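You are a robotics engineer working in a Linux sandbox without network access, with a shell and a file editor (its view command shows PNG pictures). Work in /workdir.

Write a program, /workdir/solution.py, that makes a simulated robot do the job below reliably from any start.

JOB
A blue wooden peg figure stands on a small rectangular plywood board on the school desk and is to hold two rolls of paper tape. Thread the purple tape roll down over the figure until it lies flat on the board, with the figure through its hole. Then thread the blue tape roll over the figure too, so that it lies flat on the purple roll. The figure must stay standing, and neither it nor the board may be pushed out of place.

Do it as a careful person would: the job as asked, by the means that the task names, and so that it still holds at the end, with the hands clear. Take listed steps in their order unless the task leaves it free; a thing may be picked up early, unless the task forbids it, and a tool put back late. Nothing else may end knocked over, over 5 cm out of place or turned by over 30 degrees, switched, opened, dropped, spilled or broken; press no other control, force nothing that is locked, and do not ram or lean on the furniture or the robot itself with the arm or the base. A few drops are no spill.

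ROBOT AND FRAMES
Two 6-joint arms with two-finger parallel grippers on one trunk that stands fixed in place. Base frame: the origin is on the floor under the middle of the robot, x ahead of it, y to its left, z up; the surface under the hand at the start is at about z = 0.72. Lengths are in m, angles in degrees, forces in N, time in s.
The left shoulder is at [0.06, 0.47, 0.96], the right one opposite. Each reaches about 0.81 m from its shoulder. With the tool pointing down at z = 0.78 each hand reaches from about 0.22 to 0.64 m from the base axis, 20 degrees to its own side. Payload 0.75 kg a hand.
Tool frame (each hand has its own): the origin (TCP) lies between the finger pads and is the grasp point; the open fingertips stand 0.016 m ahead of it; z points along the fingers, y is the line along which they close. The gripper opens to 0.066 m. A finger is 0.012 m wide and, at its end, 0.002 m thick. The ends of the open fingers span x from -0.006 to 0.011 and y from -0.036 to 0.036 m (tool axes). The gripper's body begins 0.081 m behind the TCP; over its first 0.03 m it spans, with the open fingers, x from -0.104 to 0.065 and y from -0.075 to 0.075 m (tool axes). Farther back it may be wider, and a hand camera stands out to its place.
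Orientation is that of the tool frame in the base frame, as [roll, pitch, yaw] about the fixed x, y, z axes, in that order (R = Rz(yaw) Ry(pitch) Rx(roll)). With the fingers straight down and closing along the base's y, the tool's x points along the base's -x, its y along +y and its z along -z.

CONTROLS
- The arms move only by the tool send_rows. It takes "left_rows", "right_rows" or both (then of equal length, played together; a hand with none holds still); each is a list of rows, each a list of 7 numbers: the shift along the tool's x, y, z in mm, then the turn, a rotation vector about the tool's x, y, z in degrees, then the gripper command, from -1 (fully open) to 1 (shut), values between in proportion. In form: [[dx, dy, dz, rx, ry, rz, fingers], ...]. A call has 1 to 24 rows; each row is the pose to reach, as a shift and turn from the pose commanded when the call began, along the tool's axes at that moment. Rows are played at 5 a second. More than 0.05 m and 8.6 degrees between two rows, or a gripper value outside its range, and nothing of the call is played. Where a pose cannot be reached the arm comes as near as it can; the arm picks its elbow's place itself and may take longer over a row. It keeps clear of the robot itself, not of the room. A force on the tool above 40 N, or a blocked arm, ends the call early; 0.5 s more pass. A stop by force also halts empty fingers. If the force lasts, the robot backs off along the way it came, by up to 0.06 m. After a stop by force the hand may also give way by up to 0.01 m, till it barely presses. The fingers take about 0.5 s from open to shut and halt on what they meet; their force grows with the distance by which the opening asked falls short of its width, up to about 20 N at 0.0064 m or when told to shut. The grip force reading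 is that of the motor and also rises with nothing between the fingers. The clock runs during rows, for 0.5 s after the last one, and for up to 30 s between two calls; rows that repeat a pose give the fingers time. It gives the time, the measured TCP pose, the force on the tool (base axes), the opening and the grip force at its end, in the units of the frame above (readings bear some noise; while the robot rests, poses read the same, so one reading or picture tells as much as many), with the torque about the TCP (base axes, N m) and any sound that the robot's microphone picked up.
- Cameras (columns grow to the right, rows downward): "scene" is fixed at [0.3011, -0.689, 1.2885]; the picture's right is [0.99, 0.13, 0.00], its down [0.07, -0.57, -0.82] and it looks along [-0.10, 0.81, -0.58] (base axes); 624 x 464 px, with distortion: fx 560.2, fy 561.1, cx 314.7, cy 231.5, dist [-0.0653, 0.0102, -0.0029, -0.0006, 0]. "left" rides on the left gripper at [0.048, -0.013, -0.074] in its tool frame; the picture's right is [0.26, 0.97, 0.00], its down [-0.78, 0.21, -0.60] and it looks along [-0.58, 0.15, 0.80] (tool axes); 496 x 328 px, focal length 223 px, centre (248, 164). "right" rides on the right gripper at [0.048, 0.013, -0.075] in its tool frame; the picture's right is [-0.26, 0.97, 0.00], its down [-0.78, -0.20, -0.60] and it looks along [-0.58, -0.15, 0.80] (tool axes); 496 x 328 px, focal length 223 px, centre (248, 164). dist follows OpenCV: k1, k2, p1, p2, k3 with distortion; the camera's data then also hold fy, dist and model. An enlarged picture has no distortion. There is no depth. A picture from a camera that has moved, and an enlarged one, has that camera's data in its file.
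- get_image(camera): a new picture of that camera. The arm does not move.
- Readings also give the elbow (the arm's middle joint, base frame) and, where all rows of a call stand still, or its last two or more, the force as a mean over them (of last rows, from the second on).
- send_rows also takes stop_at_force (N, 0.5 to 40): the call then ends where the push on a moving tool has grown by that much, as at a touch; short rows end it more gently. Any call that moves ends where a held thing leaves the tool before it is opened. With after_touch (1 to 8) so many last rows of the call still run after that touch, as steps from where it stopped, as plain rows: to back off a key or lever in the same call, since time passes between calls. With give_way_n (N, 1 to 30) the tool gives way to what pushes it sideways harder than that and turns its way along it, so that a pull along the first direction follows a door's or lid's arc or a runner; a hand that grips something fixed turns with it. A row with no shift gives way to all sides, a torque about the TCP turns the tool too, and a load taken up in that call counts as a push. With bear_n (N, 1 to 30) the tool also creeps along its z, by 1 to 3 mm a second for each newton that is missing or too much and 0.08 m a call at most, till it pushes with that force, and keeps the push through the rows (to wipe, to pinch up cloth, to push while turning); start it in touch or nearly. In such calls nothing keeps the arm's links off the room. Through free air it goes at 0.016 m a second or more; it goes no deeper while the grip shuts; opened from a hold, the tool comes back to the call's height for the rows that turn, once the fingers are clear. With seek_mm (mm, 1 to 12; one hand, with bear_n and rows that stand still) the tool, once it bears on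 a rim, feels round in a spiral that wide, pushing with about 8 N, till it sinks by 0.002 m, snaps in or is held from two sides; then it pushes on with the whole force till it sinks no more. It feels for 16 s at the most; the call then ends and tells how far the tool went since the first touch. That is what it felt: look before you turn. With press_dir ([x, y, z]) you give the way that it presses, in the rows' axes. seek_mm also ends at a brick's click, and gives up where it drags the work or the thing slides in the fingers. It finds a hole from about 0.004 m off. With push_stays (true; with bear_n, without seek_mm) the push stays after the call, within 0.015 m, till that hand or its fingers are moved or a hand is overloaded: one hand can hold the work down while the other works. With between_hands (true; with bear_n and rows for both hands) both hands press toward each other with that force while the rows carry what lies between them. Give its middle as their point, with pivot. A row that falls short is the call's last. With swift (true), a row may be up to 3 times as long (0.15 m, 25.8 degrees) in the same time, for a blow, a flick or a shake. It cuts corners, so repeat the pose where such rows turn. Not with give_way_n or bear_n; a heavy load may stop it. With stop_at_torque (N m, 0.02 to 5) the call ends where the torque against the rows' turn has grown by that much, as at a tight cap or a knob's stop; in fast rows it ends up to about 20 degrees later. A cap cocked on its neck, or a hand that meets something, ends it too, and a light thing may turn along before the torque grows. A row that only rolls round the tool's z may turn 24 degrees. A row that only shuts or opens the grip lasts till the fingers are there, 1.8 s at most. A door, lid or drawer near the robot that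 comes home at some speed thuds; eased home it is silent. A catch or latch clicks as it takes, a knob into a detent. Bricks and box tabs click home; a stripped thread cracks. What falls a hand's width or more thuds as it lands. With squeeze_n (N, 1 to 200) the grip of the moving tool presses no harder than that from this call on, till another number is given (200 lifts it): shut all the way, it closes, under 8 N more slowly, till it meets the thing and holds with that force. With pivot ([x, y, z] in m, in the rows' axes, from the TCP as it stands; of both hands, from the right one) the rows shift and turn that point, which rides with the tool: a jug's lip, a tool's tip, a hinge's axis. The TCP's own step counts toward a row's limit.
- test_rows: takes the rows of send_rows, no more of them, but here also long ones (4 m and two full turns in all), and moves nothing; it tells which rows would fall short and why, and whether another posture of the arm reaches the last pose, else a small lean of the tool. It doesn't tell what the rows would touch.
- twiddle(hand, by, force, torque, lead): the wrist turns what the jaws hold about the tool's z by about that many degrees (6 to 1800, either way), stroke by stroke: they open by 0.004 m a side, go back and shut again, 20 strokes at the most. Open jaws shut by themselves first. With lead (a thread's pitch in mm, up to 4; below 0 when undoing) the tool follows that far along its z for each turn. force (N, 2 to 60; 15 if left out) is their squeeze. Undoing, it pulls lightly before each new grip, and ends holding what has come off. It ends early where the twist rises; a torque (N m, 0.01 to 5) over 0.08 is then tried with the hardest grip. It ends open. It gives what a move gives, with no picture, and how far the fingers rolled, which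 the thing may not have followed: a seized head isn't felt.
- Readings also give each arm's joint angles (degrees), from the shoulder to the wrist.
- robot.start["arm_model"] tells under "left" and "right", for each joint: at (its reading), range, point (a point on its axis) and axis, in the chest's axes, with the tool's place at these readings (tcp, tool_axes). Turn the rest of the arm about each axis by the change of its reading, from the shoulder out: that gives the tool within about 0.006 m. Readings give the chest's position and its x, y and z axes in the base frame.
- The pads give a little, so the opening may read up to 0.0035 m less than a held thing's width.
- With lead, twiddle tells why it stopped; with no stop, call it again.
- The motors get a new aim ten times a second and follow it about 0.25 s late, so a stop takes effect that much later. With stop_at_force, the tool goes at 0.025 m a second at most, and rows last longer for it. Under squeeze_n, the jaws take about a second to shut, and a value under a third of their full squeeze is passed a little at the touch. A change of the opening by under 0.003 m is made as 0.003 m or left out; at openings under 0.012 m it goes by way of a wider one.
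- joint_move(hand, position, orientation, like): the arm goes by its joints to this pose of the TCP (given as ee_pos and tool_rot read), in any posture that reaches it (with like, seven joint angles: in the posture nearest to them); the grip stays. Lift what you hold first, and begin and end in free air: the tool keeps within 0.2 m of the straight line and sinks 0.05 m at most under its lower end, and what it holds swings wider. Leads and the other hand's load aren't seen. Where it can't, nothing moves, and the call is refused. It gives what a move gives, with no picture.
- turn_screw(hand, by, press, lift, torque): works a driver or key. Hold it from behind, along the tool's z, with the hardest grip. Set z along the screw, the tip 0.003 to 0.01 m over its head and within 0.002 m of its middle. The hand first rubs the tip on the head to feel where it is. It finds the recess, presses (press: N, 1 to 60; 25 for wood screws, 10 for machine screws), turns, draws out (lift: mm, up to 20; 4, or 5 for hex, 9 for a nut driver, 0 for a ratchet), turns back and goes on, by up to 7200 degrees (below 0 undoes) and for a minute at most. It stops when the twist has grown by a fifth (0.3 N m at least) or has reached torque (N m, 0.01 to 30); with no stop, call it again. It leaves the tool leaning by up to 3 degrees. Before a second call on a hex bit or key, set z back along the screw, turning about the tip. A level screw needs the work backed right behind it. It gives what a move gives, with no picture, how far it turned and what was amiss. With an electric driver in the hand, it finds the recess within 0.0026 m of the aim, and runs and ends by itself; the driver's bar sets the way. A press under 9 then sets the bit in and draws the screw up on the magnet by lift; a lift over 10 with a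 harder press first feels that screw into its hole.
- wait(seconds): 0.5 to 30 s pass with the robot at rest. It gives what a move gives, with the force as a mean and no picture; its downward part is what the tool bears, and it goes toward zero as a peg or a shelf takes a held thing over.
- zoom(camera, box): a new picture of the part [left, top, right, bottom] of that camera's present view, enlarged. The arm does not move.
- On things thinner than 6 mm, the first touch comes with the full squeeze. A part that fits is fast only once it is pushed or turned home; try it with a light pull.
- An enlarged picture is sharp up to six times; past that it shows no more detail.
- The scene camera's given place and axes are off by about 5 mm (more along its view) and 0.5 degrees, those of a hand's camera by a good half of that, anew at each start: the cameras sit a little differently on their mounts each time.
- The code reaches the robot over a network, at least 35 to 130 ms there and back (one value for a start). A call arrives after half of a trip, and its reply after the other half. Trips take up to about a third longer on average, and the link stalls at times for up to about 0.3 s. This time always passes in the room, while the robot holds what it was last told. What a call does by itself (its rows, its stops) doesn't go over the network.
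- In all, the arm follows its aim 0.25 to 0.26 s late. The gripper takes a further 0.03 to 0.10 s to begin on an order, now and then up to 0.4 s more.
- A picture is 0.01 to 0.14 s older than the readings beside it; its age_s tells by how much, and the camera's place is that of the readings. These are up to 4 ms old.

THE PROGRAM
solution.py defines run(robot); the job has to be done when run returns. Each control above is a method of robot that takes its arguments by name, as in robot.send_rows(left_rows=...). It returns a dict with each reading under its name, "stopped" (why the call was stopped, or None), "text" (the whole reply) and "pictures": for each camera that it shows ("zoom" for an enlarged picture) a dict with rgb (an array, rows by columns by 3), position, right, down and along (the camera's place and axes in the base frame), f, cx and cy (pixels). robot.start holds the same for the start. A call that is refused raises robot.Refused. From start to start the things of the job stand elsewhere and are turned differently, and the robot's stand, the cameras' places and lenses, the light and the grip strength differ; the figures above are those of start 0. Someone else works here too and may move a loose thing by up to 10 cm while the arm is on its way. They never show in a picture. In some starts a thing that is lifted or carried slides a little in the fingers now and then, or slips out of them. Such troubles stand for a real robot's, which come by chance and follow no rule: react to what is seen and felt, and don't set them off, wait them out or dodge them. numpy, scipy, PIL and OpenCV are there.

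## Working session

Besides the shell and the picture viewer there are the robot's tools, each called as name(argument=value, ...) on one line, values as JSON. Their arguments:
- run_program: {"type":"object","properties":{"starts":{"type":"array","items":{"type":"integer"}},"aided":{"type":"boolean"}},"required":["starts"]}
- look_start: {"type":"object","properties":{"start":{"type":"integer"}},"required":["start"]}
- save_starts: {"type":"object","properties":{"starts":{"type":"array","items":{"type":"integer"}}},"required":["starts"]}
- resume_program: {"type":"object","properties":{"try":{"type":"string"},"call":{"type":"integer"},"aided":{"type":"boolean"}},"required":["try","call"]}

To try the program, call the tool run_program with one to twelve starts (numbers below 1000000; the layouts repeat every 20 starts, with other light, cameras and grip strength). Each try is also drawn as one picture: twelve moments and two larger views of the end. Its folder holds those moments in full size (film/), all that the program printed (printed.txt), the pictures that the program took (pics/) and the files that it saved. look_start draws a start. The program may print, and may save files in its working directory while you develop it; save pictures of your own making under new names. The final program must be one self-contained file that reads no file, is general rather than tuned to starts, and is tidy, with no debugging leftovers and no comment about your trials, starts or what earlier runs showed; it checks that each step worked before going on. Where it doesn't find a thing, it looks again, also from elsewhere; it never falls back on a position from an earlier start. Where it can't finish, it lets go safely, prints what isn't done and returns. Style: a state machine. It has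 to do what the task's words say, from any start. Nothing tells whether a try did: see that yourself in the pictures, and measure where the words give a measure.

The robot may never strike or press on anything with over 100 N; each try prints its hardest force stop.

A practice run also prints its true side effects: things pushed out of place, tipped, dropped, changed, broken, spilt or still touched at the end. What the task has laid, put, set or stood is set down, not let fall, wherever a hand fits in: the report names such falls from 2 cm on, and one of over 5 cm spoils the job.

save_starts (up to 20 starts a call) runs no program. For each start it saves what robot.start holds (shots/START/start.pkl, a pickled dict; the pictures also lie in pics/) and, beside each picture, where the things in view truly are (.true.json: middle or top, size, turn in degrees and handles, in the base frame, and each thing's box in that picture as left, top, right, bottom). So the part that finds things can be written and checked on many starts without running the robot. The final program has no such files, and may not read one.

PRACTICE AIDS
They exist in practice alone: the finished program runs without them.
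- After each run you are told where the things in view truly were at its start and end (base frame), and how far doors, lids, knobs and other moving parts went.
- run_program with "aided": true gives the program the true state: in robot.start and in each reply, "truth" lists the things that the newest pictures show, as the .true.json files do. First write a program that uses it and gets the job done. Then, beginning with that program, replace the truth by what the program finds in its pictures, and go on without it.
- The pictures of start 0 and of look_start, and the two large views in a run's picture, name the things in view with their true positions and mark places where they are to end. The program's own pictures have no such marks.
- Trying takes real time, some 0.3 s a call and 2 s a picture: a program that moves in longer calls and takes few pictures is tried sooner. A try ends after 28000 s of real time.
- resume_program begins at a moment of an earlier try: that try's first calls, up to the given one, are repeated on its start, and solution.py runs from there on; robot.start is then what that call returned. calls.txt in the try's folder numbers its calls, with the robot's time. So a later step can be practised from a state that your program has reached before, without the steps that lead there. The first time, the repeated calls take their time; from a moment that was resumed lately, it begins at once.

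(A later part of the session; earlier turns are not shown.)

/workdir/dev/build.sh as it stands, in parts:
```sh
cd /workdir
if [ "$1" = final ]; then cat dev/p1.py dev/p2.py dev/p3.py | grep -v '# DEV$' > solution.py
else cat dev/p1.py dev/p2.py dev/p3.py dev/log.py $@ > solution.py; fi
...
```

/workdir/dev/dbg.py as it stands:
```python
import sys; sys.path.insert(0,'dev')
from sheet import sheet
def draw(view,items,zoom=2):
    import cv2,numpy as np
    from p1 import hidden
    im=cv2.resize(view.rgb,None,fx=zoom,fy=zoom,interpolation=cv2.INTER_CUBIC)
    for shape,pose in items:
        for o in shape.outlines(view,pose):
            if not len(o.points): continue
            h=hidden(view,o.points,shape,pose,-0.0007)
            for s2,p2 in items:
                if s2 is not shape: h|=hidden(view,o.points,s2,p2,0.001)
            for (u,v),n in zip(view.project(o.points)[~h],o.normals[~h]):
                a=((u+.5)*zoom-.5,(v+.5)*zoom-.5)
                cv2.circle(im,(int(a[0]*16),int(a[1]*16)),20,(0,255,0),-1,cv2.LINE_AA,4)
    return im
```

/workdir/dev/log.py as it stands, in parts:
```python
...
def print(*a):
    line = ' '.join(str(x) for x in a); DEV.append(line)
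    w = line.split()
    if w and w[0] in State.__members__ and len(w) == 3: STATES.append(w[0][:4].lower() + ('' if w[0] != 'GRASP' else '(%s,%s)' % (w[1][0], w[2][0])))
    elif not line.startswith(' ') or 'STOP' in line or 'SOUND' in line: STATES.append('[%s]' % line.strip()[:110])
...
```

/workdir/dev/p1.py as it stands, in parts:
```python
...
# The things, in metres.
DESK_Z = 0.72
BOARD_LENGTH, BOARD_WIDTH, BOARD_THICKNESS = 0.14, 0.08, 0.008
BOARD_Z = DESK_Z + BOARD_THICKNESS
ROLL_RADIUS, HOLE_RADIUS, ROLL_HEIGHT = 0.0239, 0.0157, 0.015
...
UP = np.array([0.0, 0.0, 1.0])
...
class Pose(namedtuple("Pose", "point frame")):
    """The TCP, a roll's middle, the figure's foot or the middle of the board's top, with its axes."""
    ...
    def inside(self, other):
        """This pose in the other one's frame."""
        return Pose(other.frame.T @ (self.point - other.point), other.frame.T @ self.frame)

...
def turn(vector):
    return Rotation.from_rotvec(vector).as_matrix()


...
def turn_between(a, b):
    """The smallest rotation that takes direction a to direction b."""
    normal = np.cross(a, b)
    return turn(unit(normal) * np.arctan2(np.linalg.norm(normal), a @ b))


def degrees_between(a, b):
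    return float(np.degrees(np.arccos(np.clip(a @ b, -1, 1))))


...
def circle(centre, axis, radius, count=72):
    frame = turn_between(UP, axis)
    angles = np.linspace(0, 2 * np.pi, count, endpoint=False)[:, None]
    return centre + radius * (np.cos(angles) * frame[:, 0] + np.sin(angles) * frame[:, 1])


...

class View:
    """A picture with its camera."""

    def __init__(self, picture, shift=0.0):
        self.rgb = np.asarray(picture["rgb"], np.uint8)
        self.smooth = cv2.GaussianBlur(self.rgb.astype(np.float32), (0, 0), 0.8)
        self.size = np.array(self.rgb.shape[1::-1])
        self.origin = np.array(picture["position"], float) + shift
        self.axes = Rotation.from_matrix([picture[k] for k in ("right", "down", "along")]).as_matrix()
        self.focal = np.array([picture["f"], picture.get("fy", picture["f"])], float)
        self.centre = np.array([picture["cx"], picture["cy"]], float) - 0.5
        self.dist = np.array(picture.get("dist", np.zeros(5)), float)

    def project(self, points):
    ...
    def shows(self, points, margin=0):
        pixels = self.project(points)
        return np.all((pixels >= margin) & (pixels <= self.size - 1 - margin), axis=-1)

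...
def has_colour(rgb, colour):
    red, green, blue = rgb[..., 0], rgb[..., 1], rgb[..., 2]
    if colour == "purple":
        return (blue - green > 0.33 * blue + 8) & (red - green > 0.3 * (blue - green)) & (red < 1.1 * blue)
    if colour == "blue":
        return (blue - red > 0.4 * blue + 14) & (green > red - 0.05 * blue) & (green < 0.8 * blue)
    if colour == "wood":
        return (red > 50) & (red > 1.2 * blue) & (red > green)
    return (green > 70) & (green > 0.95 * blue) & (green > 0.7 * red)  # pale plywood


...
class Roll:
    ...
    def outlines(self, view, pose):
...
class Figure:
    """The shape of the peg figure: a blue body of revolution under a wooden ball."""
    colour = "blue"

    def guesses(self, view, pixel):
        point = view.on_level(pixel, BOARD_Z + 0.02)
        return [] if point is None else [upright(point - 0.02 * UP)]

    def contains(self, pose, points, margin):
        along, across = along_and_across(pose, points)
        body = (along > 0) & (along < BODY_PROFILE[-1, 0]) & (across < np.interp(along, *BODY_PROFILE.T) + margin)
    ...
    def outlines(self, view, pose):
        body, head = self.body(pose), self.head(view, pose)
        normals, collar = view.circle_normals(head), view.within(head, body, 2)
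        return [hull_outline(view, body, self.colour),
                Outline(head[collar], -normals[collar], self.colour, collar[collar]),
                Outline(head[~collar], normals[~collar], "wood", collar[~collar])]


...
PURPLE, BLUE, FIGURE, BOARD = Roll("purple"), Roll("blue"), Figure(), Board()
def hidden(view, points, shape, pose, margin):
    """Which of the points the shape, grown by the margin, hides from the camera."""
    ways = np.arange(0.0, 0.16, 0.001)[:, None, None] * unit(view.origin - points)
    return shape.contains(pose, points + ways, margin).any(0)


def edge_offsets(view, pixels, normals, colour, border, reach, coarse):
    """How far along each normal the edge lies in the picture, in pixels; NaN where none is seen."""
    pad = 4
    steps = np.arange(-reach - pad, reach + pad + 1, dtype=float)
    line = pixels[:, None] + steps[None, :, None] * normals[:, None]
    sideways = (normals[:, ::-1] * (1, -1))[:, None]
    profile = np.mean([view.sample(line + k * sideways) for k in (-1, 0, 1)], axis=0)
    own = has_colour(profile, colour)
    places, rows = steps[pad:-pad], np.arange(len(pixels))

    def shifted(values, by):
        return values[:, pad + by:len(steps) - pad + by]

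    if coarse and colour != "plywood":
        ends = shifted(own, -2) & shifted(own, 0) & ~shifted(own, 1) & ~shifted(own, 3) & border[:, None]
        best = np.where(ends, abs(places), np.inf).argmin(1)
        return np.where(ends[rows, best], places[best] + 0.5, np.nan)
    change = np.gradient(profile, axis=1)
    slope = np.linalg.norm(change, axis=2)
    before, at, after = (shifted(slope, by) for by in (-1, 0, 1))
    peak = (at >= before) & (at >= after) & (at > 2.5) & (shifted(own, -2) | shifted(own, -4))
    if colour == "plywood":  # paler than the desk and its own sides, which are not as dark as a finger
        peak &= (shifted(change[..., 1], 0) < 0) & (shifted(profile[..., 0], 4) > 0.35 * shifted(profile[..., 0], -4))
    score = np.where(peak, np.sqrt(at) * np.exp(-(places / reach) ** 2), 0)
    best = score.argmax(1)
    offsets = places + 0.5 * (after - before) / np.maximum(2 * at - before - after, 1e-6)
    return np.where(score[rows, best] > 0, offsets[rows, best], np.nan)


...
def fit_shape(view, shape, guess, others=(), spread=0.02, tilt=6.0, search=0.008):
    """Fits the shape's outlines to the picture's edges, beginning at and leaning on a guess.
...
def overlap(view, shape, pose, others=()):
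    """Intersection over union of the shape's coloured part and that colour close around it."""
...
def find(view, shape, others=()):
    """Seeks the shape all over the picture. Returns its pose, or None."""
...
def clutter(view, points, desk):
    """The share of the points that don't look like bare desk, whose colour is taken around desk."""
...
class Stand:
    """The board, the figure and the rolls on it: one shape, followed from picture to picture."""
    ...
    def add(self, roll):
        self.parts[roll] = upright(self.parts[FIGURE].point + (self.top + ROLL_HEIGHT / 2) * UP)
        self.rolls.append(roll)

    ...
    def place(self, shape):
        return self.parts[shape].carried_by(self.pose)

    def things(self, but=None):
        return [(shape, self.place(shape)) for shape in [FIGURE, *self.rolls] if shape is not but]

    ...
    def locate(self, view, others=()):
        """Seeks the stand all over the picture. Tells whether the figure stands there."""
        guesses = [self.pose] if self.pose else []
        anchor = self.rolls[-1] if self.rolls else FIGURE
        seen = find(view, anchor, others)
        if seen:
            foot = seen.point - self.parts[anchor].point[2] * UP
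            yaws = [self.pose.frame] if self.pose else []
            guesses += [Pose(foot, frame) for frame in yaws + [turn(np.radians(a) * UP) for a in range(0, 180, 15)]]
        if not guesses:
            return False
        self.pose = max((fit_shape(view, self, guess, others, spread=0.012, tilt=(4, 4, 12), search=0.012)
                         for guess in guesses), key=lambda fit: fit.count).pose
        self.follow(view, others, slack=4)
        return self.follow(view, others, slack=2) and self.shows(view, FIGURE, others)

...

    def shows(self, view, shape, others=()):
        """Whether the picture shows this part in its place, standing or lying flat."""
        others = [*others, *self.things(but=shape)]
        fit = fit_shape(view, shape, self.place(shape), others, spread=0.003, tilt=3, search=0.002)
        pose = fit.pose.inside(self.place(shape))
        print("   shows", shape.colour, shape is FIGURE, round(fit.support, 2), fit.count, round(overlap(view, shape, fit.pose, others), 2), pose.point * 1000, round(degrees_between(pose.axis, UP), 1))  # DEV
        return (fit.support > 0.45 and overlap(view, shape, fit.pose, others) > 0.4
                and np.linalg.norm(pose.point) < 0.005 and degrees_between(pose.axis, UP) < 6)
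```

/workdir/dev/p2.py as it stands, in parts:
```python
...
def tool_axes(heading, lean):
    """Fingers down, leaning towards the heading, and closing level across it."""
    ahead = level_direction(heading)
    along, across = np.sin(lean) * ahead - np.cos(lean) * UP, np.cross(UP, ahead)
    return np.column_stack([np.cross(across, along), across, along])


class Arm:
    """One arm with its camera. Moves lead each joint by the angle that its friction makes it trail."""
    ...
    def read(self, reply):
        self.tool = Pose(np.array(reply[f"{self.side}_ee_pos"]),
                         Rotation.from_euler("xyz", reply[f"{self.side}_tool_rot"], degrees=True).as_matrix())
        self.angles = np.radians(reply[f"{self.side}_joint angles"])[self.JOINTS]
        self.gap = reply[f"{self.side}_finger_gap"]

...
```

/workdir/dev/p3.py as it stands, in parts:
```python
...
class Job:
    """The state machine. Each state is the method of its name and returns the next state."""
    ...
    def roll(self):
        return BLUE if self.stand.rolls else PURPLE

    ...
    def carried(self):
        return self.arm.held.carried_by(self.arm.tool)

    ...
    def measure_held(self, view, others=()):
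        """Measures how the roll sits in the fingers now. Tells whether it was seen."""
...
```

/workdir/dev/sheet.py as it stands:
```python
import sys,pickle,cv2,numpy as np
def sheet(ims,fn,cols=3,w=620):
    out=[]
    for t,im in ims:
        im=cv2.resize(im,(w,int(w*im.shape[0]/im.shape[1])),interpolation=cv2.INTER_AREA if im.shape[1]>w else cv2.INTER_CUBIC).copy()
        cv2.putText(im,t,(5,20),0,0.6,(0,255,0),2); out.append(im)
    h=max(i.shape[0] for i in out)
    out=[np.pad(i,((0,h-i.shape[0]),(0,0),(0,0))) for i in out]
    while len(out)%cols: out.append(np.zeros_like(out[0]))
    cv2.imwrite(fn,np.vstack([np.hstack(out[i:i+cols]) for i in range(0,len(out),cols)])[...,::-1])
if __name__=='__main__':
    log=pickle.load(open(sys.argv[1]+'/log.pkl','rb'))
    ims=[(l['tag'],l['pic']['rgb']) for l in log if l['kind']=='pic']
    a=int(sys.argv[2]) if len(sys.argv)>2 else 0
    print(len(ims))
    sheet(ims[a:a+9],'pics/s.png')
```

```bash
cd /workdir; cp dev/p1.py dev/p1_v1.py; cp dev/p3.py dev/p3_v1.py; python - <<'E'
s=open('dev/p1.py').read()
s=s.replace('''        self.smooth = cv2.GaussianBlur(self.rgb.astype(np.float32), (0, 0), 0.8)
''','''        self.smooth = balanced(cv2.GaussianBlur(self.rgb.astype(np.float32), (0, 0), 0.8))
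''')
s=s.replace('''class View:
''','''def balanced(rgb):
    """The picture without its colour cast, which the desk's wood shows."""
    red, green, blue = rgb.reshape(-1, 3).T
    wood = (red > 110) & (red > green) & (green > blue)
    cast = np.clip(np.median(blue[wood] / red[wood]) / DESK_TINT, 0.8, 1.2) if wood.any() else 1.0
    return rgb / np.float32([1, np.sqrt(cast), cast])


class View:
''')
s=s.replace('''DESK_Z = 0.72
''','''DESK_Z = 0.72
DESK_TINT = 0.7  # blue over red
''')
s=s.replace('''    if colour == "wood":
''','''    if colour == "glossy blue":  # pales towards the edges
        return (blue - red > 0.05 * blue + 3) & (green > red - 0.05 * blue)
    if colour == "wood":
''')
s=s.replace('''    """The shape of the peg figure: a blue body of revolution under a wooden ball."""
    colour = "blue"''','''    """The shape of the peg figure: a blue body of revolution under a wooden ball."""
    colour = "glossy blue"''')
open('dev/p1.py','w').write(s)
E
cat > dev/t7.py <<'E'
"""Replays the threading perception on logged pictures. python dev/t7.py [-v] runs..."""
import sys,pickle,glob,builtins,importlib,os; sys.path.insert(0,'dev')
import numpy as np
np.set_printoptions(precision=1,suppress=True,linewidth=220,sign=' ',floatmode='fixed')
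src=''.join(open('dev/'+f).read() for f in (os.environ.get('P1','p1.py'),'p2.py','p3.py'))
V='-v' in sys.argv
G={'print':(lambda *a:None) if '-vv' not in sys.argv else print}; exec(src,G); globals().update({k:v for k,v in G.items() if k!='print' and not k.startswith('__')})
from dbg import draw
from sheet import sheet
class A: pass
def episodes(log):
    ep=[]; fig=None
    for l in log:
        for t in l.get('truth') or []:
            if t['name']=='wooden peg figure': fig=np.array(t['centre'])
        l['fig']=fig
        if l.get('held') and fig is not None and np.linalg.norm((l['tool'][0]-fig)[:2])<0.09 and (not ep or l['call']-ep[-1]['call']<5): ep.append(l)
        elif ep and l.get('side'):
            yield ep,l; ep=[]
allerr=[]; ims=[]
for r in [a for a in sys.argv[1:] if a[0]!='-']:
    log=pickle.load(open(r+'/log.pkl','rb')); seen=0
    for ep,after in episodes(log):
        if len(ep)<5 and seen: continue
        seen+=1
        job=Job.__new__(Job); job.stand=Stand(); job.arm=A(); job.arm.held=Pose(*ep[0]['held']); job.arm.tool=Pose(*ep[0]['tool'])
        v=View(ep[0]['pic']); v.origin=ep[0]['origin']
        if overlap(v,BLUE,job.carried)>overlap(v,PURPLE,job.carried): job.stand.add(PURPLE)
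        ok=False; out=[]; last=None
        for l in ep[:16]:
            v=View(l['pic']); v.origin=l['origin']; job.arm.tool=Pose(*l['tool'])
            h=job.measure_held(v,job.stand.things() if ok else ())
            oth=[(job.roll,job.carried)]
            if ok:
                d=np.linalg.norm(l['tool'][0]-last)
                ok=job.stand.follow(v,oth,d) if 'P1' not in os.environ else job.stand.follow(v,oth); how='f'
            else: ok=job.stand.locate(v,oth); how='l'
            last=l['tool'][0]
            if not ok or not h: out.append('%d:%s%s'%(l['call'],how.upper()+'-' if not ok else '','H-' if not h else '')); continue
            f=job.stand.place(FIGURE); off=turn_between(f.axis,UP)@(job.carried.point-f.point)
            rt=[t for t in l['truth'] if t['name']=='paper tape roll' and np.linalg.norm(np.array(t['centre'])-job.carried.point)<0.04]
            if not rt: continue
            tr=np.array(max(rt,key=lambda t:t['centre'][2])['centre'])-l['fig']+0.030*UP
            e=turn(-np.arctan2(l['fig'][1]-(0.47 if l['side']=='left' else -0.47),l['fig'][0]-.06)*UP)@(off-tr)*1000
            out.append('%s%d(%.1f %.1f %.1f)'%(how,off[2]*1000,*e))
            if off[2]<0.09: allerr.append((off[2]*1000,*e))
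            if V: ims.append(('%s %d'%(r[-7:],l['call']),draw(v,[(s,job.stand.place(s)) for s in job.stand.parts]+oth,zoom=620/v.size[0])))
        ins=''
        if ok and off[2]<0.03:
            job.stand.add(job.roll); v=View(after['pic']); v.origin=after['origin']
            ins='INSPECT %s %s'%(job.stand.locate(v),[bool(job.stand.shows(v,p)) for p in job.stand.rolls])
        print(r[5:],ep[0]['side'][0],'lean %d'%degrees_between(ep[0]['tool'][1][:,2],-UP),' '.join(out),ins)
e=np.array(allerr)
if len(e): print('n',len(e),'mean',e[:,1:].mean(0),'rms',np.sqrt((e[:,1:]**2).mean(0)).round(2).tolist(),'max',abs(e[:,1:]).max(0))
if V: a=int(os.environ.get('A',0)); sheet(ims[a:a+9],'pics/s.png')
E
python - <<'E'
s=open('/workdir/dev/p1.py').read()
old=s[s.index("        self.follow(view, others, slack=4)"):s.index("    def shows(self, view, shape, others=()):")]
new='''        return self.follow(view, others, moved=0.04) and self.shows(view, FIGURE, others)

    def follow(self, view, others, moved):
        """Measures the stand anew after the camera has moved so far. Tells whether it is still there."""
        spread, pose = 0.0006 + 0.06 * moved, self.pose
        for search in (0.003 + 0.12 * moved, 0.002):
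            whole = fit_shape(view, self, pose, others, spread=spread, tilt=0.2 + 20 * moved, search=search)
            pose = whole.pose
        if whole.support < 0.4:
            return False
        self.pose = pose
        for shape in [*self.rolls, FIGURE]:
            fit = fit_shape(view, shape, self.place(shape), [*others, *self.things(but=shape)],
                            spread=(0.6 * spread, 0.6 * spread, 0.0002), tilt=0.1, search=0.003)
            if fit.support > 0.55 and fit.count > 30:
                self.parts[shape].point[:2] = fit.pose.inside(self.pose).point[:2]
        return True

'''
s=s.replace(old,new)
s=s.replace('''        return (fit.support > 0.45 and overlap(view, shape, fit.pose, others) > 0.4
''','''        return (fit.support > 0.45 and (shape is FIGURE or overlap(view, shape, fit.pose, others) > 0.4)
''')
open('/workdir/dev/p1.py','w').write(s)
E
P1=p1_v1.py python dev/t7.py runs/007* runs/008* | tail -1; python dev/t7.py runs/007* runs/008*
```

```text
n 122 mean [-0.4  0.1  0.7] rms [1.17, 0.46, 0.99] max [ 5.0  1.5  3.3]
007_start0 r lean 9 l99(0.1 0.4 1.3) f108(-4.2 1.9 0.9) f143(-1.0 0.0 1.8) f85(-2.7 0.9 0.7) f65(-1.2 0.8 1.3) f53(-1.7 0.5 1.3) f39(-0.6 0.9 0.9) f28(-0.6 -0.3 1.1) f17(-1.3 0.6 2.1) f10(-0.8 0.4 2.1) INSPECT True [True]
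007_start0 r lean 18 51:L- l85(0.3 0.1 -0.3) f65(0.5 -0.1 -0.6) f53(0.3 -0.1 -0.5) f41(0.2 -0.6 0.3) f30(0.4 0.1 -0.2) f24(-0.4 0.2 -0.4) INSPECT True [True, True]
007_start1 r lean 20 l103(0.2 0.1 1.0) f83(0.0 -0.2 0.8) f65(-0.9 0.7 0.5) f53(-1.0 -0.2 0.1) f40(-1.0 -0.1 0.2) f29(-0.1 -0.1 0.6) f20(0.1 0.3 0.1) f15(0.2 0.2 0.2) f9(-0.3 0.1 0.1) INSPECT True [True]
007_start1 r lean 19 l92(-0.7 -0.1 -0.1) f85(-0.5 -0.5 0.5) f66(-0.9 0.2 0.2) f53(-0.5 0.7 0.8) f43(-1.4 0.3 0.2) f30(-0.8 0.2 1.0) f25(-0.1 0.1 0.8) INSPECT True [True, True]
007_start4 r lean 9 l99(1.0 -0.9 0.6) f84(-0.8 -0.4 0.4) f66(-0.1 -0.2 0.5) f53(-1.1 -0.2 -0.0) f42(-0.9 0.1 0.0) f29(0.3 -0.3 0.5) f16(0.3 0.2 0.8) f10(-0.1 0.1 -0.2) INSPECT True [True]
007_start4 r lean 22 47:L- l85(2.3 1.3 0.6) f65(1.4 0.2 1.2) f53(0.3 0.6 0.6) f41(0.4 -0.3 -0.9) f30(0.4 -0.1 -0.2) f24(0.8 0.2 -0.4) INSPECT True [True, True]
008_start10 r lean 21 l97(-0.3 -0.1 -0.8) f104(0.1 -0.4 1.5) f141(-2.8 1.8 1.8) 
008_start2 r lean 9 15:L- 17:L- 19:L- 
008_start2 r lean 9 l98(0.7 1.2 0.2) f104(-0.2 0.3 -0.4) f139(2.7 -0.6 -1.5) f86(1.1 -0.5 0.1) f98(0.6 1.3 -0.2) f108(0.8 0.4 0.1) f140(1.8 0.1 -0.8) f85(0.6 -0.7 -0.1) f97(0.8 1.0 -0.3) f107(-0.0 0.3 0.5) f139(2.1 -0.5 -0.3) f86(0.7 -0.3 0.0) f99(0.5 0.4 0.1) f109(0.4 0.8 0.0) f139(1.6 -0.0 -0.3) f86(0.9 -0.2 0.0) 
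008_start3 r lean 10 l99(-1.0 0.3 1.2) f86(-0.4 -0.9 0.3) f66(-0.2 0.3 0.5) f55(-0.7 -0.3 0.4) f42(0.0 -0.3 0.6) f29(-0.1 0.2 0.2) f18(0.6 0.0 0.1) f10(0.4 -0.7 0.0) INSPECT True [True]
008_start3 r lean 10 l103(4.4 -2.5 0.8) f86(2.7 -1.3 0.9) f66(0.2 -0.4 1.1) f52(-1.0 -0.6 0.7) f41(-1.4 0.2 0.4) f31(-0.7 -0.1 1.1) f25(-0.9 -0.2 0.9) INSPECT True [True, True]
008_start5 r lean 9 l98(-0.2 -0.4 0.7) f85(-0.3 -0.5 0.8) f65(-1.0 0.2 0.5) f51(-1.3 -0.0 0.5) f39(-0.2 0.6 0.8) f28(0.6 0.0 0.5) f16(0.4 -0.1 0.5) f11(0.7 0.0 0.8) INSPECT True [True]
008_start5 r lean 14 l101(-5.4 2.3 -0.4) f86(-4.0 1.5 0.5) f65(-3.6 0.9 -0.0) f55(-2.0 0.2 0.5) f44(-0.9 0.2 0.5) f32(-1.4 0.2 0.9) f29(0.3 -0.1 0.9) INSPECT True [True, True]
008_start6 r lean 9 l96(0.6 -0.0 1.2) f107(-1.5 -0.3 1.1) f143(1.2 -1.2 3.1) f84(-0.0 -0.1 0.3) f64(-0.1 0.1 0.7) f53(-0.7 0.3 0.3) f41(-0.6 0.7 0.5) f27(0.2 0.3 0.6) f17(0.7 0.1 0.1) f9(0.4 -0.8 0.3) INSPECT True [True]
008_start6 r lean 16 l98(-0.0 -0.5 -0.1) f87(1.3 -0.8 0.0) f64(-0.6 -0.9 0.6) f54(-0.3 -0.6 1.1) f41(-0.5 -0.9 0.2) f28(0.1 -0.3 0.3) f25(0.1 -0.9 -0.0) INSPECT True [True, True]
008_start7 r lean 10 l102(0.2 0.9 0.6) f110(-1.7 0.1 0.6) f144(3.9 -4.4 1.2) f82(-0.2 -0.2 0.7) f82(-0.2 -0.1 0.7) f64(-0.9 0.4 0.8) f53(-0.4 0.2 1.2) f41(-0.4 0.4 0.5) f31(-0.3 0.4 0.4) f20(0.7 0.6 0.4) f14(0.2 -0.7 0.6) f8(0.1 -0.5 0.8) INSPECT True [True]
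008_start7 r lean 22 75:L- l85(-0.3 -0.3 0.8) f66(-0.6 0.0 0.3) f54(-0.5 0.1 1.0) f42(-1.0 -0.2 -0.1) f31(0.4 0.3 -0.3) f25(0.3 0.4 0.4) INSPECT True [True, True]
008_start8 r lean 29 l92(-0.7 0.4 0.6) f109(0.4 1.3 1.4) f143(-2.7 2.3 4.3) f86(0.0 0.3 0.2) f98(-1.2 0.3 0.9) f110(0.0 0.4 0.8) f83(-0.8 0.5 1.4) f63(-0.4 0.2 1.8) f51(-1.4 0.1 1.6) f40(-2.2 0.4 2.1) f28(-1.1 -0.0 2.1) f17(-0.2 0.4 2.2) f9(0.3 0.0 1.7) INSPECT True [True]
008_start8 r lean 30 79:L- l86(0.7 0.7 -0.1) f65(-0.7 0.3 0.8) f53(-0.8 0.1 -0.1) f39(-1.1 0.7 0.5) f32(-1.0 -0.4 0.1) f28(-0.8 0.4 0.4) f23(-0.5 0.2 0.1) INSPECT True [True, True]
008_start9 r lean 9 l100(0.0 -0.0 0.9) f86(-0.2 -0.4 0.4) f67(-0.1 -0.0 1.3) f56(-1.4 0.4 1.2) f42(0.3 0.2 0.0) f30(0.7 -0.2 0.2) f16(0.9 -0.1 -0.4) f7(0.4 0.1 0.9) INSPECT True [True]
008_start9 r lean 24 50:L- l65(2.4 -1.1 1.3) f63(2.0 -0.3 0.3) f50(1.4 -1.1 -0.3) f50(1.0 -0.6 -0.9) f38(0.8 -0.3 -0.2) f30(0.2 -0.0 -0.5) f26(-0.6 0.4 0.3) INSPECT True [True, True]
n 127 mean [-0.2  0.0  0.5] rms [1.0, 0.48, 0.78] max [ 4.0  1.5  2.2]
```

```bash
cd /workdir; python dev/t7.py -vv runs/008_start9 runs/008_start7 runs/007_start0| cut -c1-150; A=8 python dev/t7.py -v runs/008_start5 >/dev/null
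```

```text
   shows glossy blue True 0.86 83 0.93 [ 0.0  0.2  0.5] 0.3
   shows glossy blue True 0.9 108 0.85 [-0.3  0.1  0.0] 0.4
   shows purple False 0.93 143 0.83 [ 0.1 -0.1 -0.1] 0.4
008_start9 r lean 9 l100(0.0 -0.0 0.9) f86(-0.2 -0.4 0.4) f67(-0.1 -0.0 1.3) f56(-1.4 0.4 1.2) f42(0.3 0.2 0.0) f30(0.7 -0.2 0.2) f16(0.9 -0.1 -0.4) f
   shows glossy blue True 0.65 24 0.82 [ 0.2  0.4 -0.9] 1.2
   shows glossy blue True 0.94 93 1.0 [ 0.1  0.2  1.3] 1.3
   shows purple False 0.61 38 0.7 [ 0.0 -0.1 -0.1] 0.2
   shows blue False 0.97 111 0.78 [ 0.1 -0.1 -0.3] 0.4
008_start9 r lean 24 50:L- l65(2.4 -1.1 1.3) f63(2.0 -0.3 0.3) f50(1.4 -1.1 -0.3) f50(1.0 -0.6 -0.9) f38(0.8 -0.3 -0.2) f30(0.2 -0.0 -0.5) f26(-0.6 0.
   shows glossy blue True 0.84 86 0.87 [-0.0  0.1  0.6] 0.1
   shows glossy blue True 0.88 103 0.83 [-0.3  0.7  1.0] 0.1
   shows purple False 0.95 142 0.85 [ 0.0 -0.1  0.1] 0.9
008_start7 r lean 10 l102(0.2 0.9 0.6) f110(-1.7 0.1 0.6) f144(3.9 -4.4 1.2) f82(-0.2 -0.2 0.7) f82(-0.2 -0.1 0.7) f64(-0.9 0.4 0.8) f53(-0.4 0.2 1.2)
   shows glossy blue True 0.84 63 0.8 [-0.4  0.8  2.5] 0.6
   shows glossy blue True 0.92 90 1.0 [ 0.3 -0.2  1.3] 1.6
   shows purple False 0.85 35 0.67 [ 0.0  0.0 -0.0] 0.1
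   shows blue False 0.97 107 0.77 [-0.0  0.1  0.3] 0.4
008_start7 r lean 22 75:L- l85(-0.3 -0.3 0.8) f66(-0.6 0.0 0.3) f54(-0.5 0.1 1.0) f42(-1.0 -0.2 -0.1) f31(0.4 0.3 -0.3) f25(0.3 0.4 0.4) INSPECT True 
   shows glossy blue True 0.66 67 0.84 [-0.1 -1.2 -2.2] 0.9
   shows glossy blue True 0.93 111 0.84 [-0.2  0.4  0.6] 0.1
   shows purple False 0.95 144 0.86 [-0.3  0.4  1.2] 0.3
007_start0 r lean 9 l99(0.1 0.4 1.3) f108(-4.2 1.9 0.9) f143(-1.0 0.0 1.8) f85(-2.7 0.9 0.7) f65(-1.2 0.8 1.3) f53(-1.7 0.5 1.3) f39(-0.6 0.9 0.9) f28
   shows glossy blue True 0.87 62 0.8 [-0.5  1.0  1.6] 0.4
   shows glossy blue True 0.95 92 1.0 [ 0.4 -0.2  0.5] 1.0
   shows purple False 0.75 38 0.75 [-0.0 -0.0 -0.0] 0.1
   shows blue False 0.98 110 0.8 [-0.2  0.3  0.7] 0.3
007_start0 r lean 18 51:L- l85(0.3 0.1 -0.3) f65(0.5 -0.1 -0.6) f53(0.3 -0.1 -0.5) f41(0.2 -0.6 0.3) f30(0.4 0.1 -0.2) f24(-0.4 0.2 -0.4) INSPECT True
n 42 mean [-0.1  0.0  0.5] rms [0.92, 0.47, 0.84] max [ 2.7  1.1  2.1]
```

View /workdir/pics/s.png

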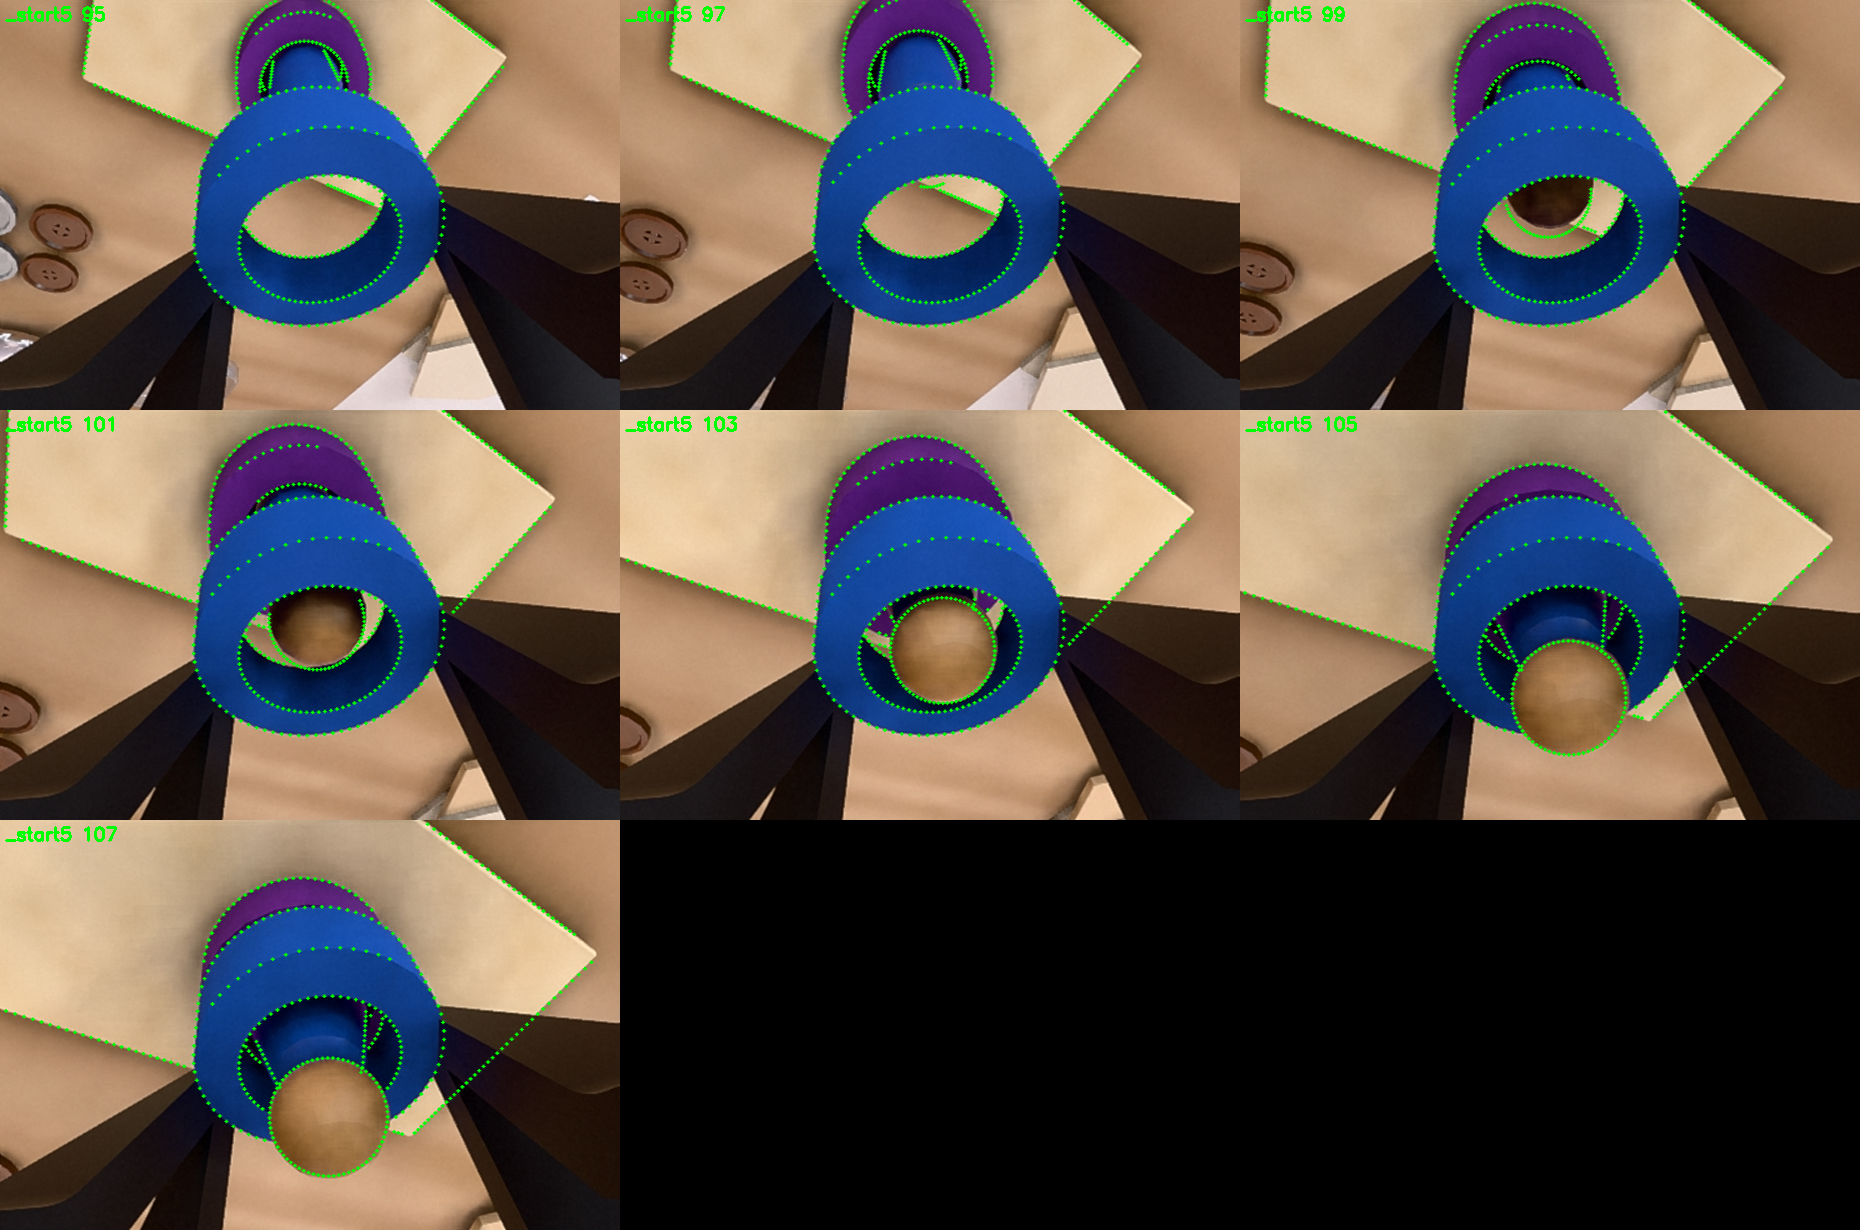

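```bash
cd /workdir; python - <<'E'
s=open('/workdir/dev/p1.py').read()
s=s.replace('''        return (red > 50) & (red > 1.2 * blue) & (red > green)''','''        return (red > 1.15 * blue + 2) & (red > green)''')
s=s.replace('''    if coarse and colour != "plywood":''','''    if coarse and colour not in ("wood", "plywood"):  # these two differ little from the desk''')
open('/workdir/dev/p1.py','w').write(s)
E
python dev/t7.py runs/007* runs/008* | grep -E 'start5|start3|start8|start9|^n'
cat > dev/t8.py <<'E'
import sys,pickle; sys.path.insert(0,'dev')
import numpy as np
exec(open('dev/p1.py').read()+open('dev/p2.py').read())
st=pickle.load(open('shots/0/start.pkl','rb'))
class R: start=st
for side in ('right','left'):
    arm=Arm(R,side); v=View(st['pictures'][side])
    for spot in [(0.02,0.045,0.085),(0.02,-0.045,0.085),(0.01,0.05,0.085),(0.01,-0.05,0.085),(0.0,0.05,0.09),(0.0,-0.05,0.09),(0.005,0.06,0.09),(0.005,-0.06,0.09)]:
        out=[]
        for lean in (10,20,30,38):
            ax=tool_axes(0,np.radians(lean)); W=arm.tool.frame@ax.T  # world->drawn
            fig=Pose(arm.tool.point+arm.tool.frame@spot-W@(0.03*UP),W); roll=Pose(arm.tool.point+arm.tool.frame@(0.004,0,0.012),W)
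            pts=np.vstack([o.points for o in FIGURE.outlines(v,fig)]); b=np.vstack([o.points for o in BOARD.outlines(v,Pose(fig.point,W@turn(UP*(1.0 if side=='right' else -1.0))))])
            f=lambda p:np.mean(v.shows(p,8)&~hidden(v,p,PURPLE,roll,0.002))
            rel=roll.inside(fig).point*1000
            out.append('%.2f/%.2f (%d,%d) v%d-%d'%(f(pts),f(b),rel[0],rel[2],v.project(pts)[:,1].min(),v.project(pts)[:,1].max()))
        print(side,spot,*out)
E
python dev/t8.py
```

```text
008_start3 r lean 10 l99(-1.0 0.3 1.2) f86(-0.4 -0.9 0.3) f66(-0.2 0.3 0.5) f55(-0.7 -0.3 0.4) f42(-0.3 -0.2 0.3) f29(-0.1 0.2 0.2) f18(0.7 0.0 0.0) f9(0.4 -0.7 -0.0) INSPECT True [True]
008_start3 r lean 10 l103(4.4 -2.5 0.8) f86(2.7 -1.3 0.9) f65(0.2 -0.4 1.0) f52(-0.9 -0.6 0.6) f41(-1.2 0.3 0.3) f31(-0.6 -0.1 1.1) f25(-0.7 -0.2 1.0) INSPECT True [True, True]
008_start5 r lean 9 l98(-0.2 -0.4 0.7) f85(-0.3 -0.5 0.8) f65(-1.0 0.2 0.5) f51(-1.3 -0.0 0.5) f39(-0.2 0.6 0.8) f28(0.5 0.1 0.5) f16(0.4 -0.1 0.5) f11(0.7 0.0 0.8) INSPECT True [True]
008_start5 r lean 14 l101(-5.4 2.2 -0.4) f86(-4.0 1.5 0.4) f68(-2.7 0.1 2.9) f57(-2.8 0.0 2.3) f45(-2.2 0.1 1.6) f34(-2.9 0.3 2.0) f31(-1.7 0.1 2.0) 
008_start8 r lean 29 l92(-0.7 0.4 0.6) f109(0.4 1.3 1.4) f143(-2.7 2.3 4.3) f86(0.1 0.3 0.2) f98(-1.2 0.3 0.9) f110(-0.1 0.5 1.0) f83(-0.8 0.4 1.4) f63(-0.4 0.2 1.8) f49(-1.5 0.0 -0.3) f38(-0.9 0.2 0.3) f25(-0.2 -0.7 -0.2) f14(0.1 -0.5 -0.1) f8(0.8 -0.9 0.1) INSPECT True [True]
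008_start8 r lean 30 79:L- l86(0.7 0.7 -0.1) f65(-0.7 0.3 0.9) f53(-1.0 0.1 -0.0) f39(-1.0 0.7 0.5) f32(-0.9 -0.5 0.1) f28(-0.8 0.3 0.4) f23(-0.5 0.1 0.1) INSPECT True [True, True]
008_start9 r lean 9 l100(0.0 -0.0 0.9) f86(-0.3 -0.4 0.4) f67(-0.1 0.0 1.3) f56(-1.3 0.5 1.2) f42(-0.2 0.4 0.0) f30(0.7 -0.2 0.2) f16(0.8 -0.2 -0.1) f7(0.5 -0.6 0.6) INSPECT True [True]
008_start9 r lean 24 50:L- l65(2.4 -1.1 1.6) f63(1.8 -0.1 0.9) f50(-0.3 -0.6 -0.3) f50(-0.3 -0.3 -0.4) f39(-0.0 -0.2 0.3) f30(-0.4 0.0 -0.2) f26(-1.0 0.5 0.5) INSPECT True [True, True]
n 127 mean [-0.4 -0.0  0.5] rms [1.08, 0.51, 0.79] max [ 4.0  2.6  2.9]
right (0.02, 0.045, 0.085) 0.92/0.43 (3,104) v4-67 0.86/0.51 (-9,104) v-3-73 0.81/0.49 (-22,101) v-10-77 0.80/0.46 (-32,97) v-16-80
right (0.02, -0.045, 0.085) 1.00/0.48 (3,104) v42-105 0.93/0.43 (-9,104) v36-110 0.89/0.43 (-22,101) v30-113 0.87/0.50 (-32,97) v27-115
right (0.01, 0.05, 0.085) 1.00/0.43 (-6,102) v19-82 1.00/0.44 (-19,100) v12-87 0.94/0.53 (-31,96) v5-91 0.90/0.52 (-40,91) v0-94
right (0.01, -0.05, 0.085) 0.90/0.63 (-6,102) v58-121 0.80/0.52 (-19,100) v52-125 0.80/0.52 (-31,96) v48-128 0.78/0.55 (-40,91) v45-130
right (0.0, 0.05, 0.09) 1.00/0.47 (-17,106) v34-95 1.00/0.42 (-30,101) v27-100 1.00/0.47 (-42,95) v21-103 1.00/0.57 (-51,89) v17-105
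right (0.0, -0.05, 0.09) 0.63/0.74 (-17,106) v69-130 0.62/0.60 (-30,101) v65-134 0.62/0.60 (-42,95) v60-137 0.61/0.64 (-51,89) v58-138
right (0.005, 0.06, 0.09) 1.00/0.45 (-12,106) v22-83 1.00/0.47 (-25,103) v15-88 1.00/0.55 (-38,98) v9-92 0.94/0.52 (-47,92) v4-95
right (0.005, -0.06, 0.09) 1.00/0.71 (-12,106) v66-128 1.00/0.59 (-25,103) v61-131 1.00/0.60 (-38,98) v57-134 0.93/0.64 (-47,92) v54-135
left (0.02, 0.045, 0.085) 1.00/0.49 (3,104) v40-103 0.93/0.40 (-9,104) v34-107 0.88/0.40 (-22,101) v28-111 0.86/0.48 (-32,97) v24-113
left (0.02, -0.045, 0.085) 0.88/0.41 (3,104) v2-65 0.83/0.49 (-9,104) v-6-70 0.80/0.48 (-22,101) v-13-75 0.78/0.45 (-32,97) v-19-78
left (0.01, 0.05, 0.085) 0.90/0.62 (-6,102) v56-119 0.82/0.50 (-19,100) v50-123 0.79/0.49 (-31,96) v46-126 0.78/0.52 (-40,91) v42-128
left (0.01, -0.05, 0.085) 1.00/0.41 (-6,102) v16-79 1.00/0.42 (-19,100) v9-84 0.91/0.52 (-31,96) v2-89 0.88/0.51 (-40,91) v-2-91
left (0.0, 0.05, 0.09) 0.63/0.73 (-17,106) v68-129 0.62/0.60 (-30,101) v63-132 0.62/0.58 (-42,95) v58-135 0.62/0.61 (-51,89) v56-136
left (0.0, -0.05, 0.09) 1.00/0.45 (-17,106) v31-93 1.00/0.40 (-30,101) v25-97 1.00/0.44 (-42,95) v19-101 1.00/0.56 (-51,89) v15-103
left (0.005, 0.06, 0.09) 1.00/0.69 (-12,106) v65-126 1.00/0.57 (-25,103) v60-129 1.00/0.58 (-38,98) v55-132 0.94/0.61 (-47,92) v52-134
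left (0.005, -0.06, 0.09) 1.00/0.42 (-12,106) v20-81 1.00/0.44 (-25,103) v12-86 0.96/0.54 (-38,98) v6-90 0.91/0.51 (-47,92) v1-92
```

```bash
cd /workdir; python - <<'E'
s=open('dev/t7.py').read()
s=s.replace("seen=0\n","seen=0; kept=None\n")
s=s.replace("        if overlap(v,BLUE,job.carried)>overlap(v,PURPLE,job.carried): job.stand.add(PURPLE)\n","""        if overlap(v,BLUE,job.carried)>overlap(v,PURPLE,job.carried):
            if kept: job.stand=kept
            else: job.stand.add(PURPLE)
""")
s=s.replace("if ok and off[2]<0.03:","if ok and off[2]<0.036:")
s=s.replace("        print(r[5:]","            kept=job.stand\n        print(r[5:]")
open('dev/t7.py','w').write(s)
E
python dev/t7.py runs/007* runs/008* | sed 's/INSPECT//' | awk 'NR%1==0' | grep -E 'True, |^n'
```

```text
007_start0 r lean 18 l106(-0.4 1.2 0.4) f85(0.0 1.0 -0.3) f66(-0.6 0.4 0.7) f54(-1.2 0.4 0.9) f42(-1.8 -0.3 1.6) f31(-1.0 0.2 0.9) f25(-1.3 0.1 0.2)  True [True, True]
007_start1 r lean 19 l93(-0.5 -0.0 0.7) f85(-0.7 0.0 0.7) f66(-1.0 0.6 0.2) f53(-0.6 0.7 0.8) f43(-1.3 0.2 0.2) f30(-0.6 0.0 0.9) f25(0.2 -0.1 0.7)  True [True, True]
007_start4 r lean 22 l105(1.5 -0.4 -0.6) f85(0.5 1.1 0.4) f64(-0.3 -0.2 0.8) f53(-1.8 0.3 0.3) f42(-1.2 -0.2 0.0) f31(-0.4 -0.1 0.6) f25(0.3 0.1 0.0)  True [True, True]
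008_start3 r lean 10 l103(0.7 -0.5 0.8) f86(0.2 -0.2 0.9) f65(-0.3 -0.1 0.9) f52(-0.9 -0.6 0.5) f41(-0.5 -0.1 0.3) f30(0.0 -0.5 0.9) f25(-0.0 -0.7 0.7)  True [True, True]
008_start5 r lean 14 l102(-1.2 0.5 0.6) f87(-0.2 0.0 1.1) f66(-0.6 -0.3 0.5) f55(-0.9 -0.3 0.5) f43(0.3 -0.1 -0.0) f32(-0.2 -0.1 0.2) f29(1.0 -0.3 0.3)  True [True, True]
008_start6 r lean 16 l99(-0.2 -0.2 0.2) f87(0.6 -0.5 0.1) f64(-0.7 -0.8 0.6) f54(-0.9 -0.5 1.1) f41(-1.0 -0.8 0.0) f28(-0.1 -0.3 0.5) f26(-0.0 -1.0 0.1)  True [True, True]
008_start7 r lean 22 l102(-0.1 0.5 0.4) f85(-0.4 -0.3 0.5) f66(-0.6 -0.1 0.2) f54(-1.5 0.1 1.0) f43(-1.4 -0.1 0.1) f31(0.1 0.4 -0.1) f25(-0.0 0.6 0.5)  True [True, True]
008_start8 r lean 30 l97(-5.4 1.1 0.9) f86(-2.1 0.7 -0.8) f66(0.3 0.1 1.6) f55(0.8 -0.6 1.8) f38(0.9 0.4 -0.3) f31(1.0 -0.5 -0.1) f28(1.1 0.4 0.2) f23(1.6 0.3 0.0)  True [True, True]
008_start9 r lean 24 l111(0.7 0.8 -1.2) f64(0.4 -0.8 0.3) f62(0.4 -0.0 -0.2) f50(0.2 -0.7 -0.9) f50(0.2 -0.4 -0.6) f39(0.4 -0.3 0.1) f30(0.0 -0.1 -0.3) f26(-0.6 0.3 0.4)  True [True, True]
n 127 mean [-0.3 -0.0  0.4] rms [0.84, 0.49, 0.69] max [ 3.9  2.6  2.0]
```

```bash
cd /workdir; cat > dev/t9.py <<'E'
"""clutter maps of approach pictures"""
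import sys,pickle; sys.path.insert(0,'dev')
import numpy as np
from p1 import *
from sheet import sheet
ims=[]
for r in sys.argv[1:]:
    log=pickle.load(open(r+'/log.pkl','rb'))
    for a,b in zip(log,log[1:]):
        if a.get('side') and not a.get('held') and a['tool'][0][2]>0.84 and b.get('side') and not b.get('held') and b['tool'][0][2]<0.8:
            v=View(a['pic']); v.origin=a['origin']
            c=[find(v,s) for s in (PURPLE,BLUE)]; c=[p for p in c if p]
            p=min(c,key=lambda p:np.linalg.norm(p.point-b['tool'][0])); foot=p.point-ROLL_HEIGHT/2*UP
            im=cv2.resize(v.rgb,None,fx=2,fy=2)
            for x in np.arange(-.09,.091,.005):
                for y in np.arange(-.09,.091,.005):
                    if 0.028<np.hypot(x,y)<0.09:
                        q=foot+(x,y,0); k=clutter(v,q[None],foot); u=v.project(q)*2
                        cv2.circle(im,(int(u[0]),int(u[1])),2,(255,255,0) if k==0.2 else (int(255*k),int(255*(1-k)),0),-1)
            ims.append((r[-8:]+' %d'%a['call'],im[:460,150:840]))
print(len(ims)); sheet(ims[:9],'pics/s.png')
E
python dev/t9.py runs/008_start3 runs/008_start5 runs/008_start9
```

```text
10
```

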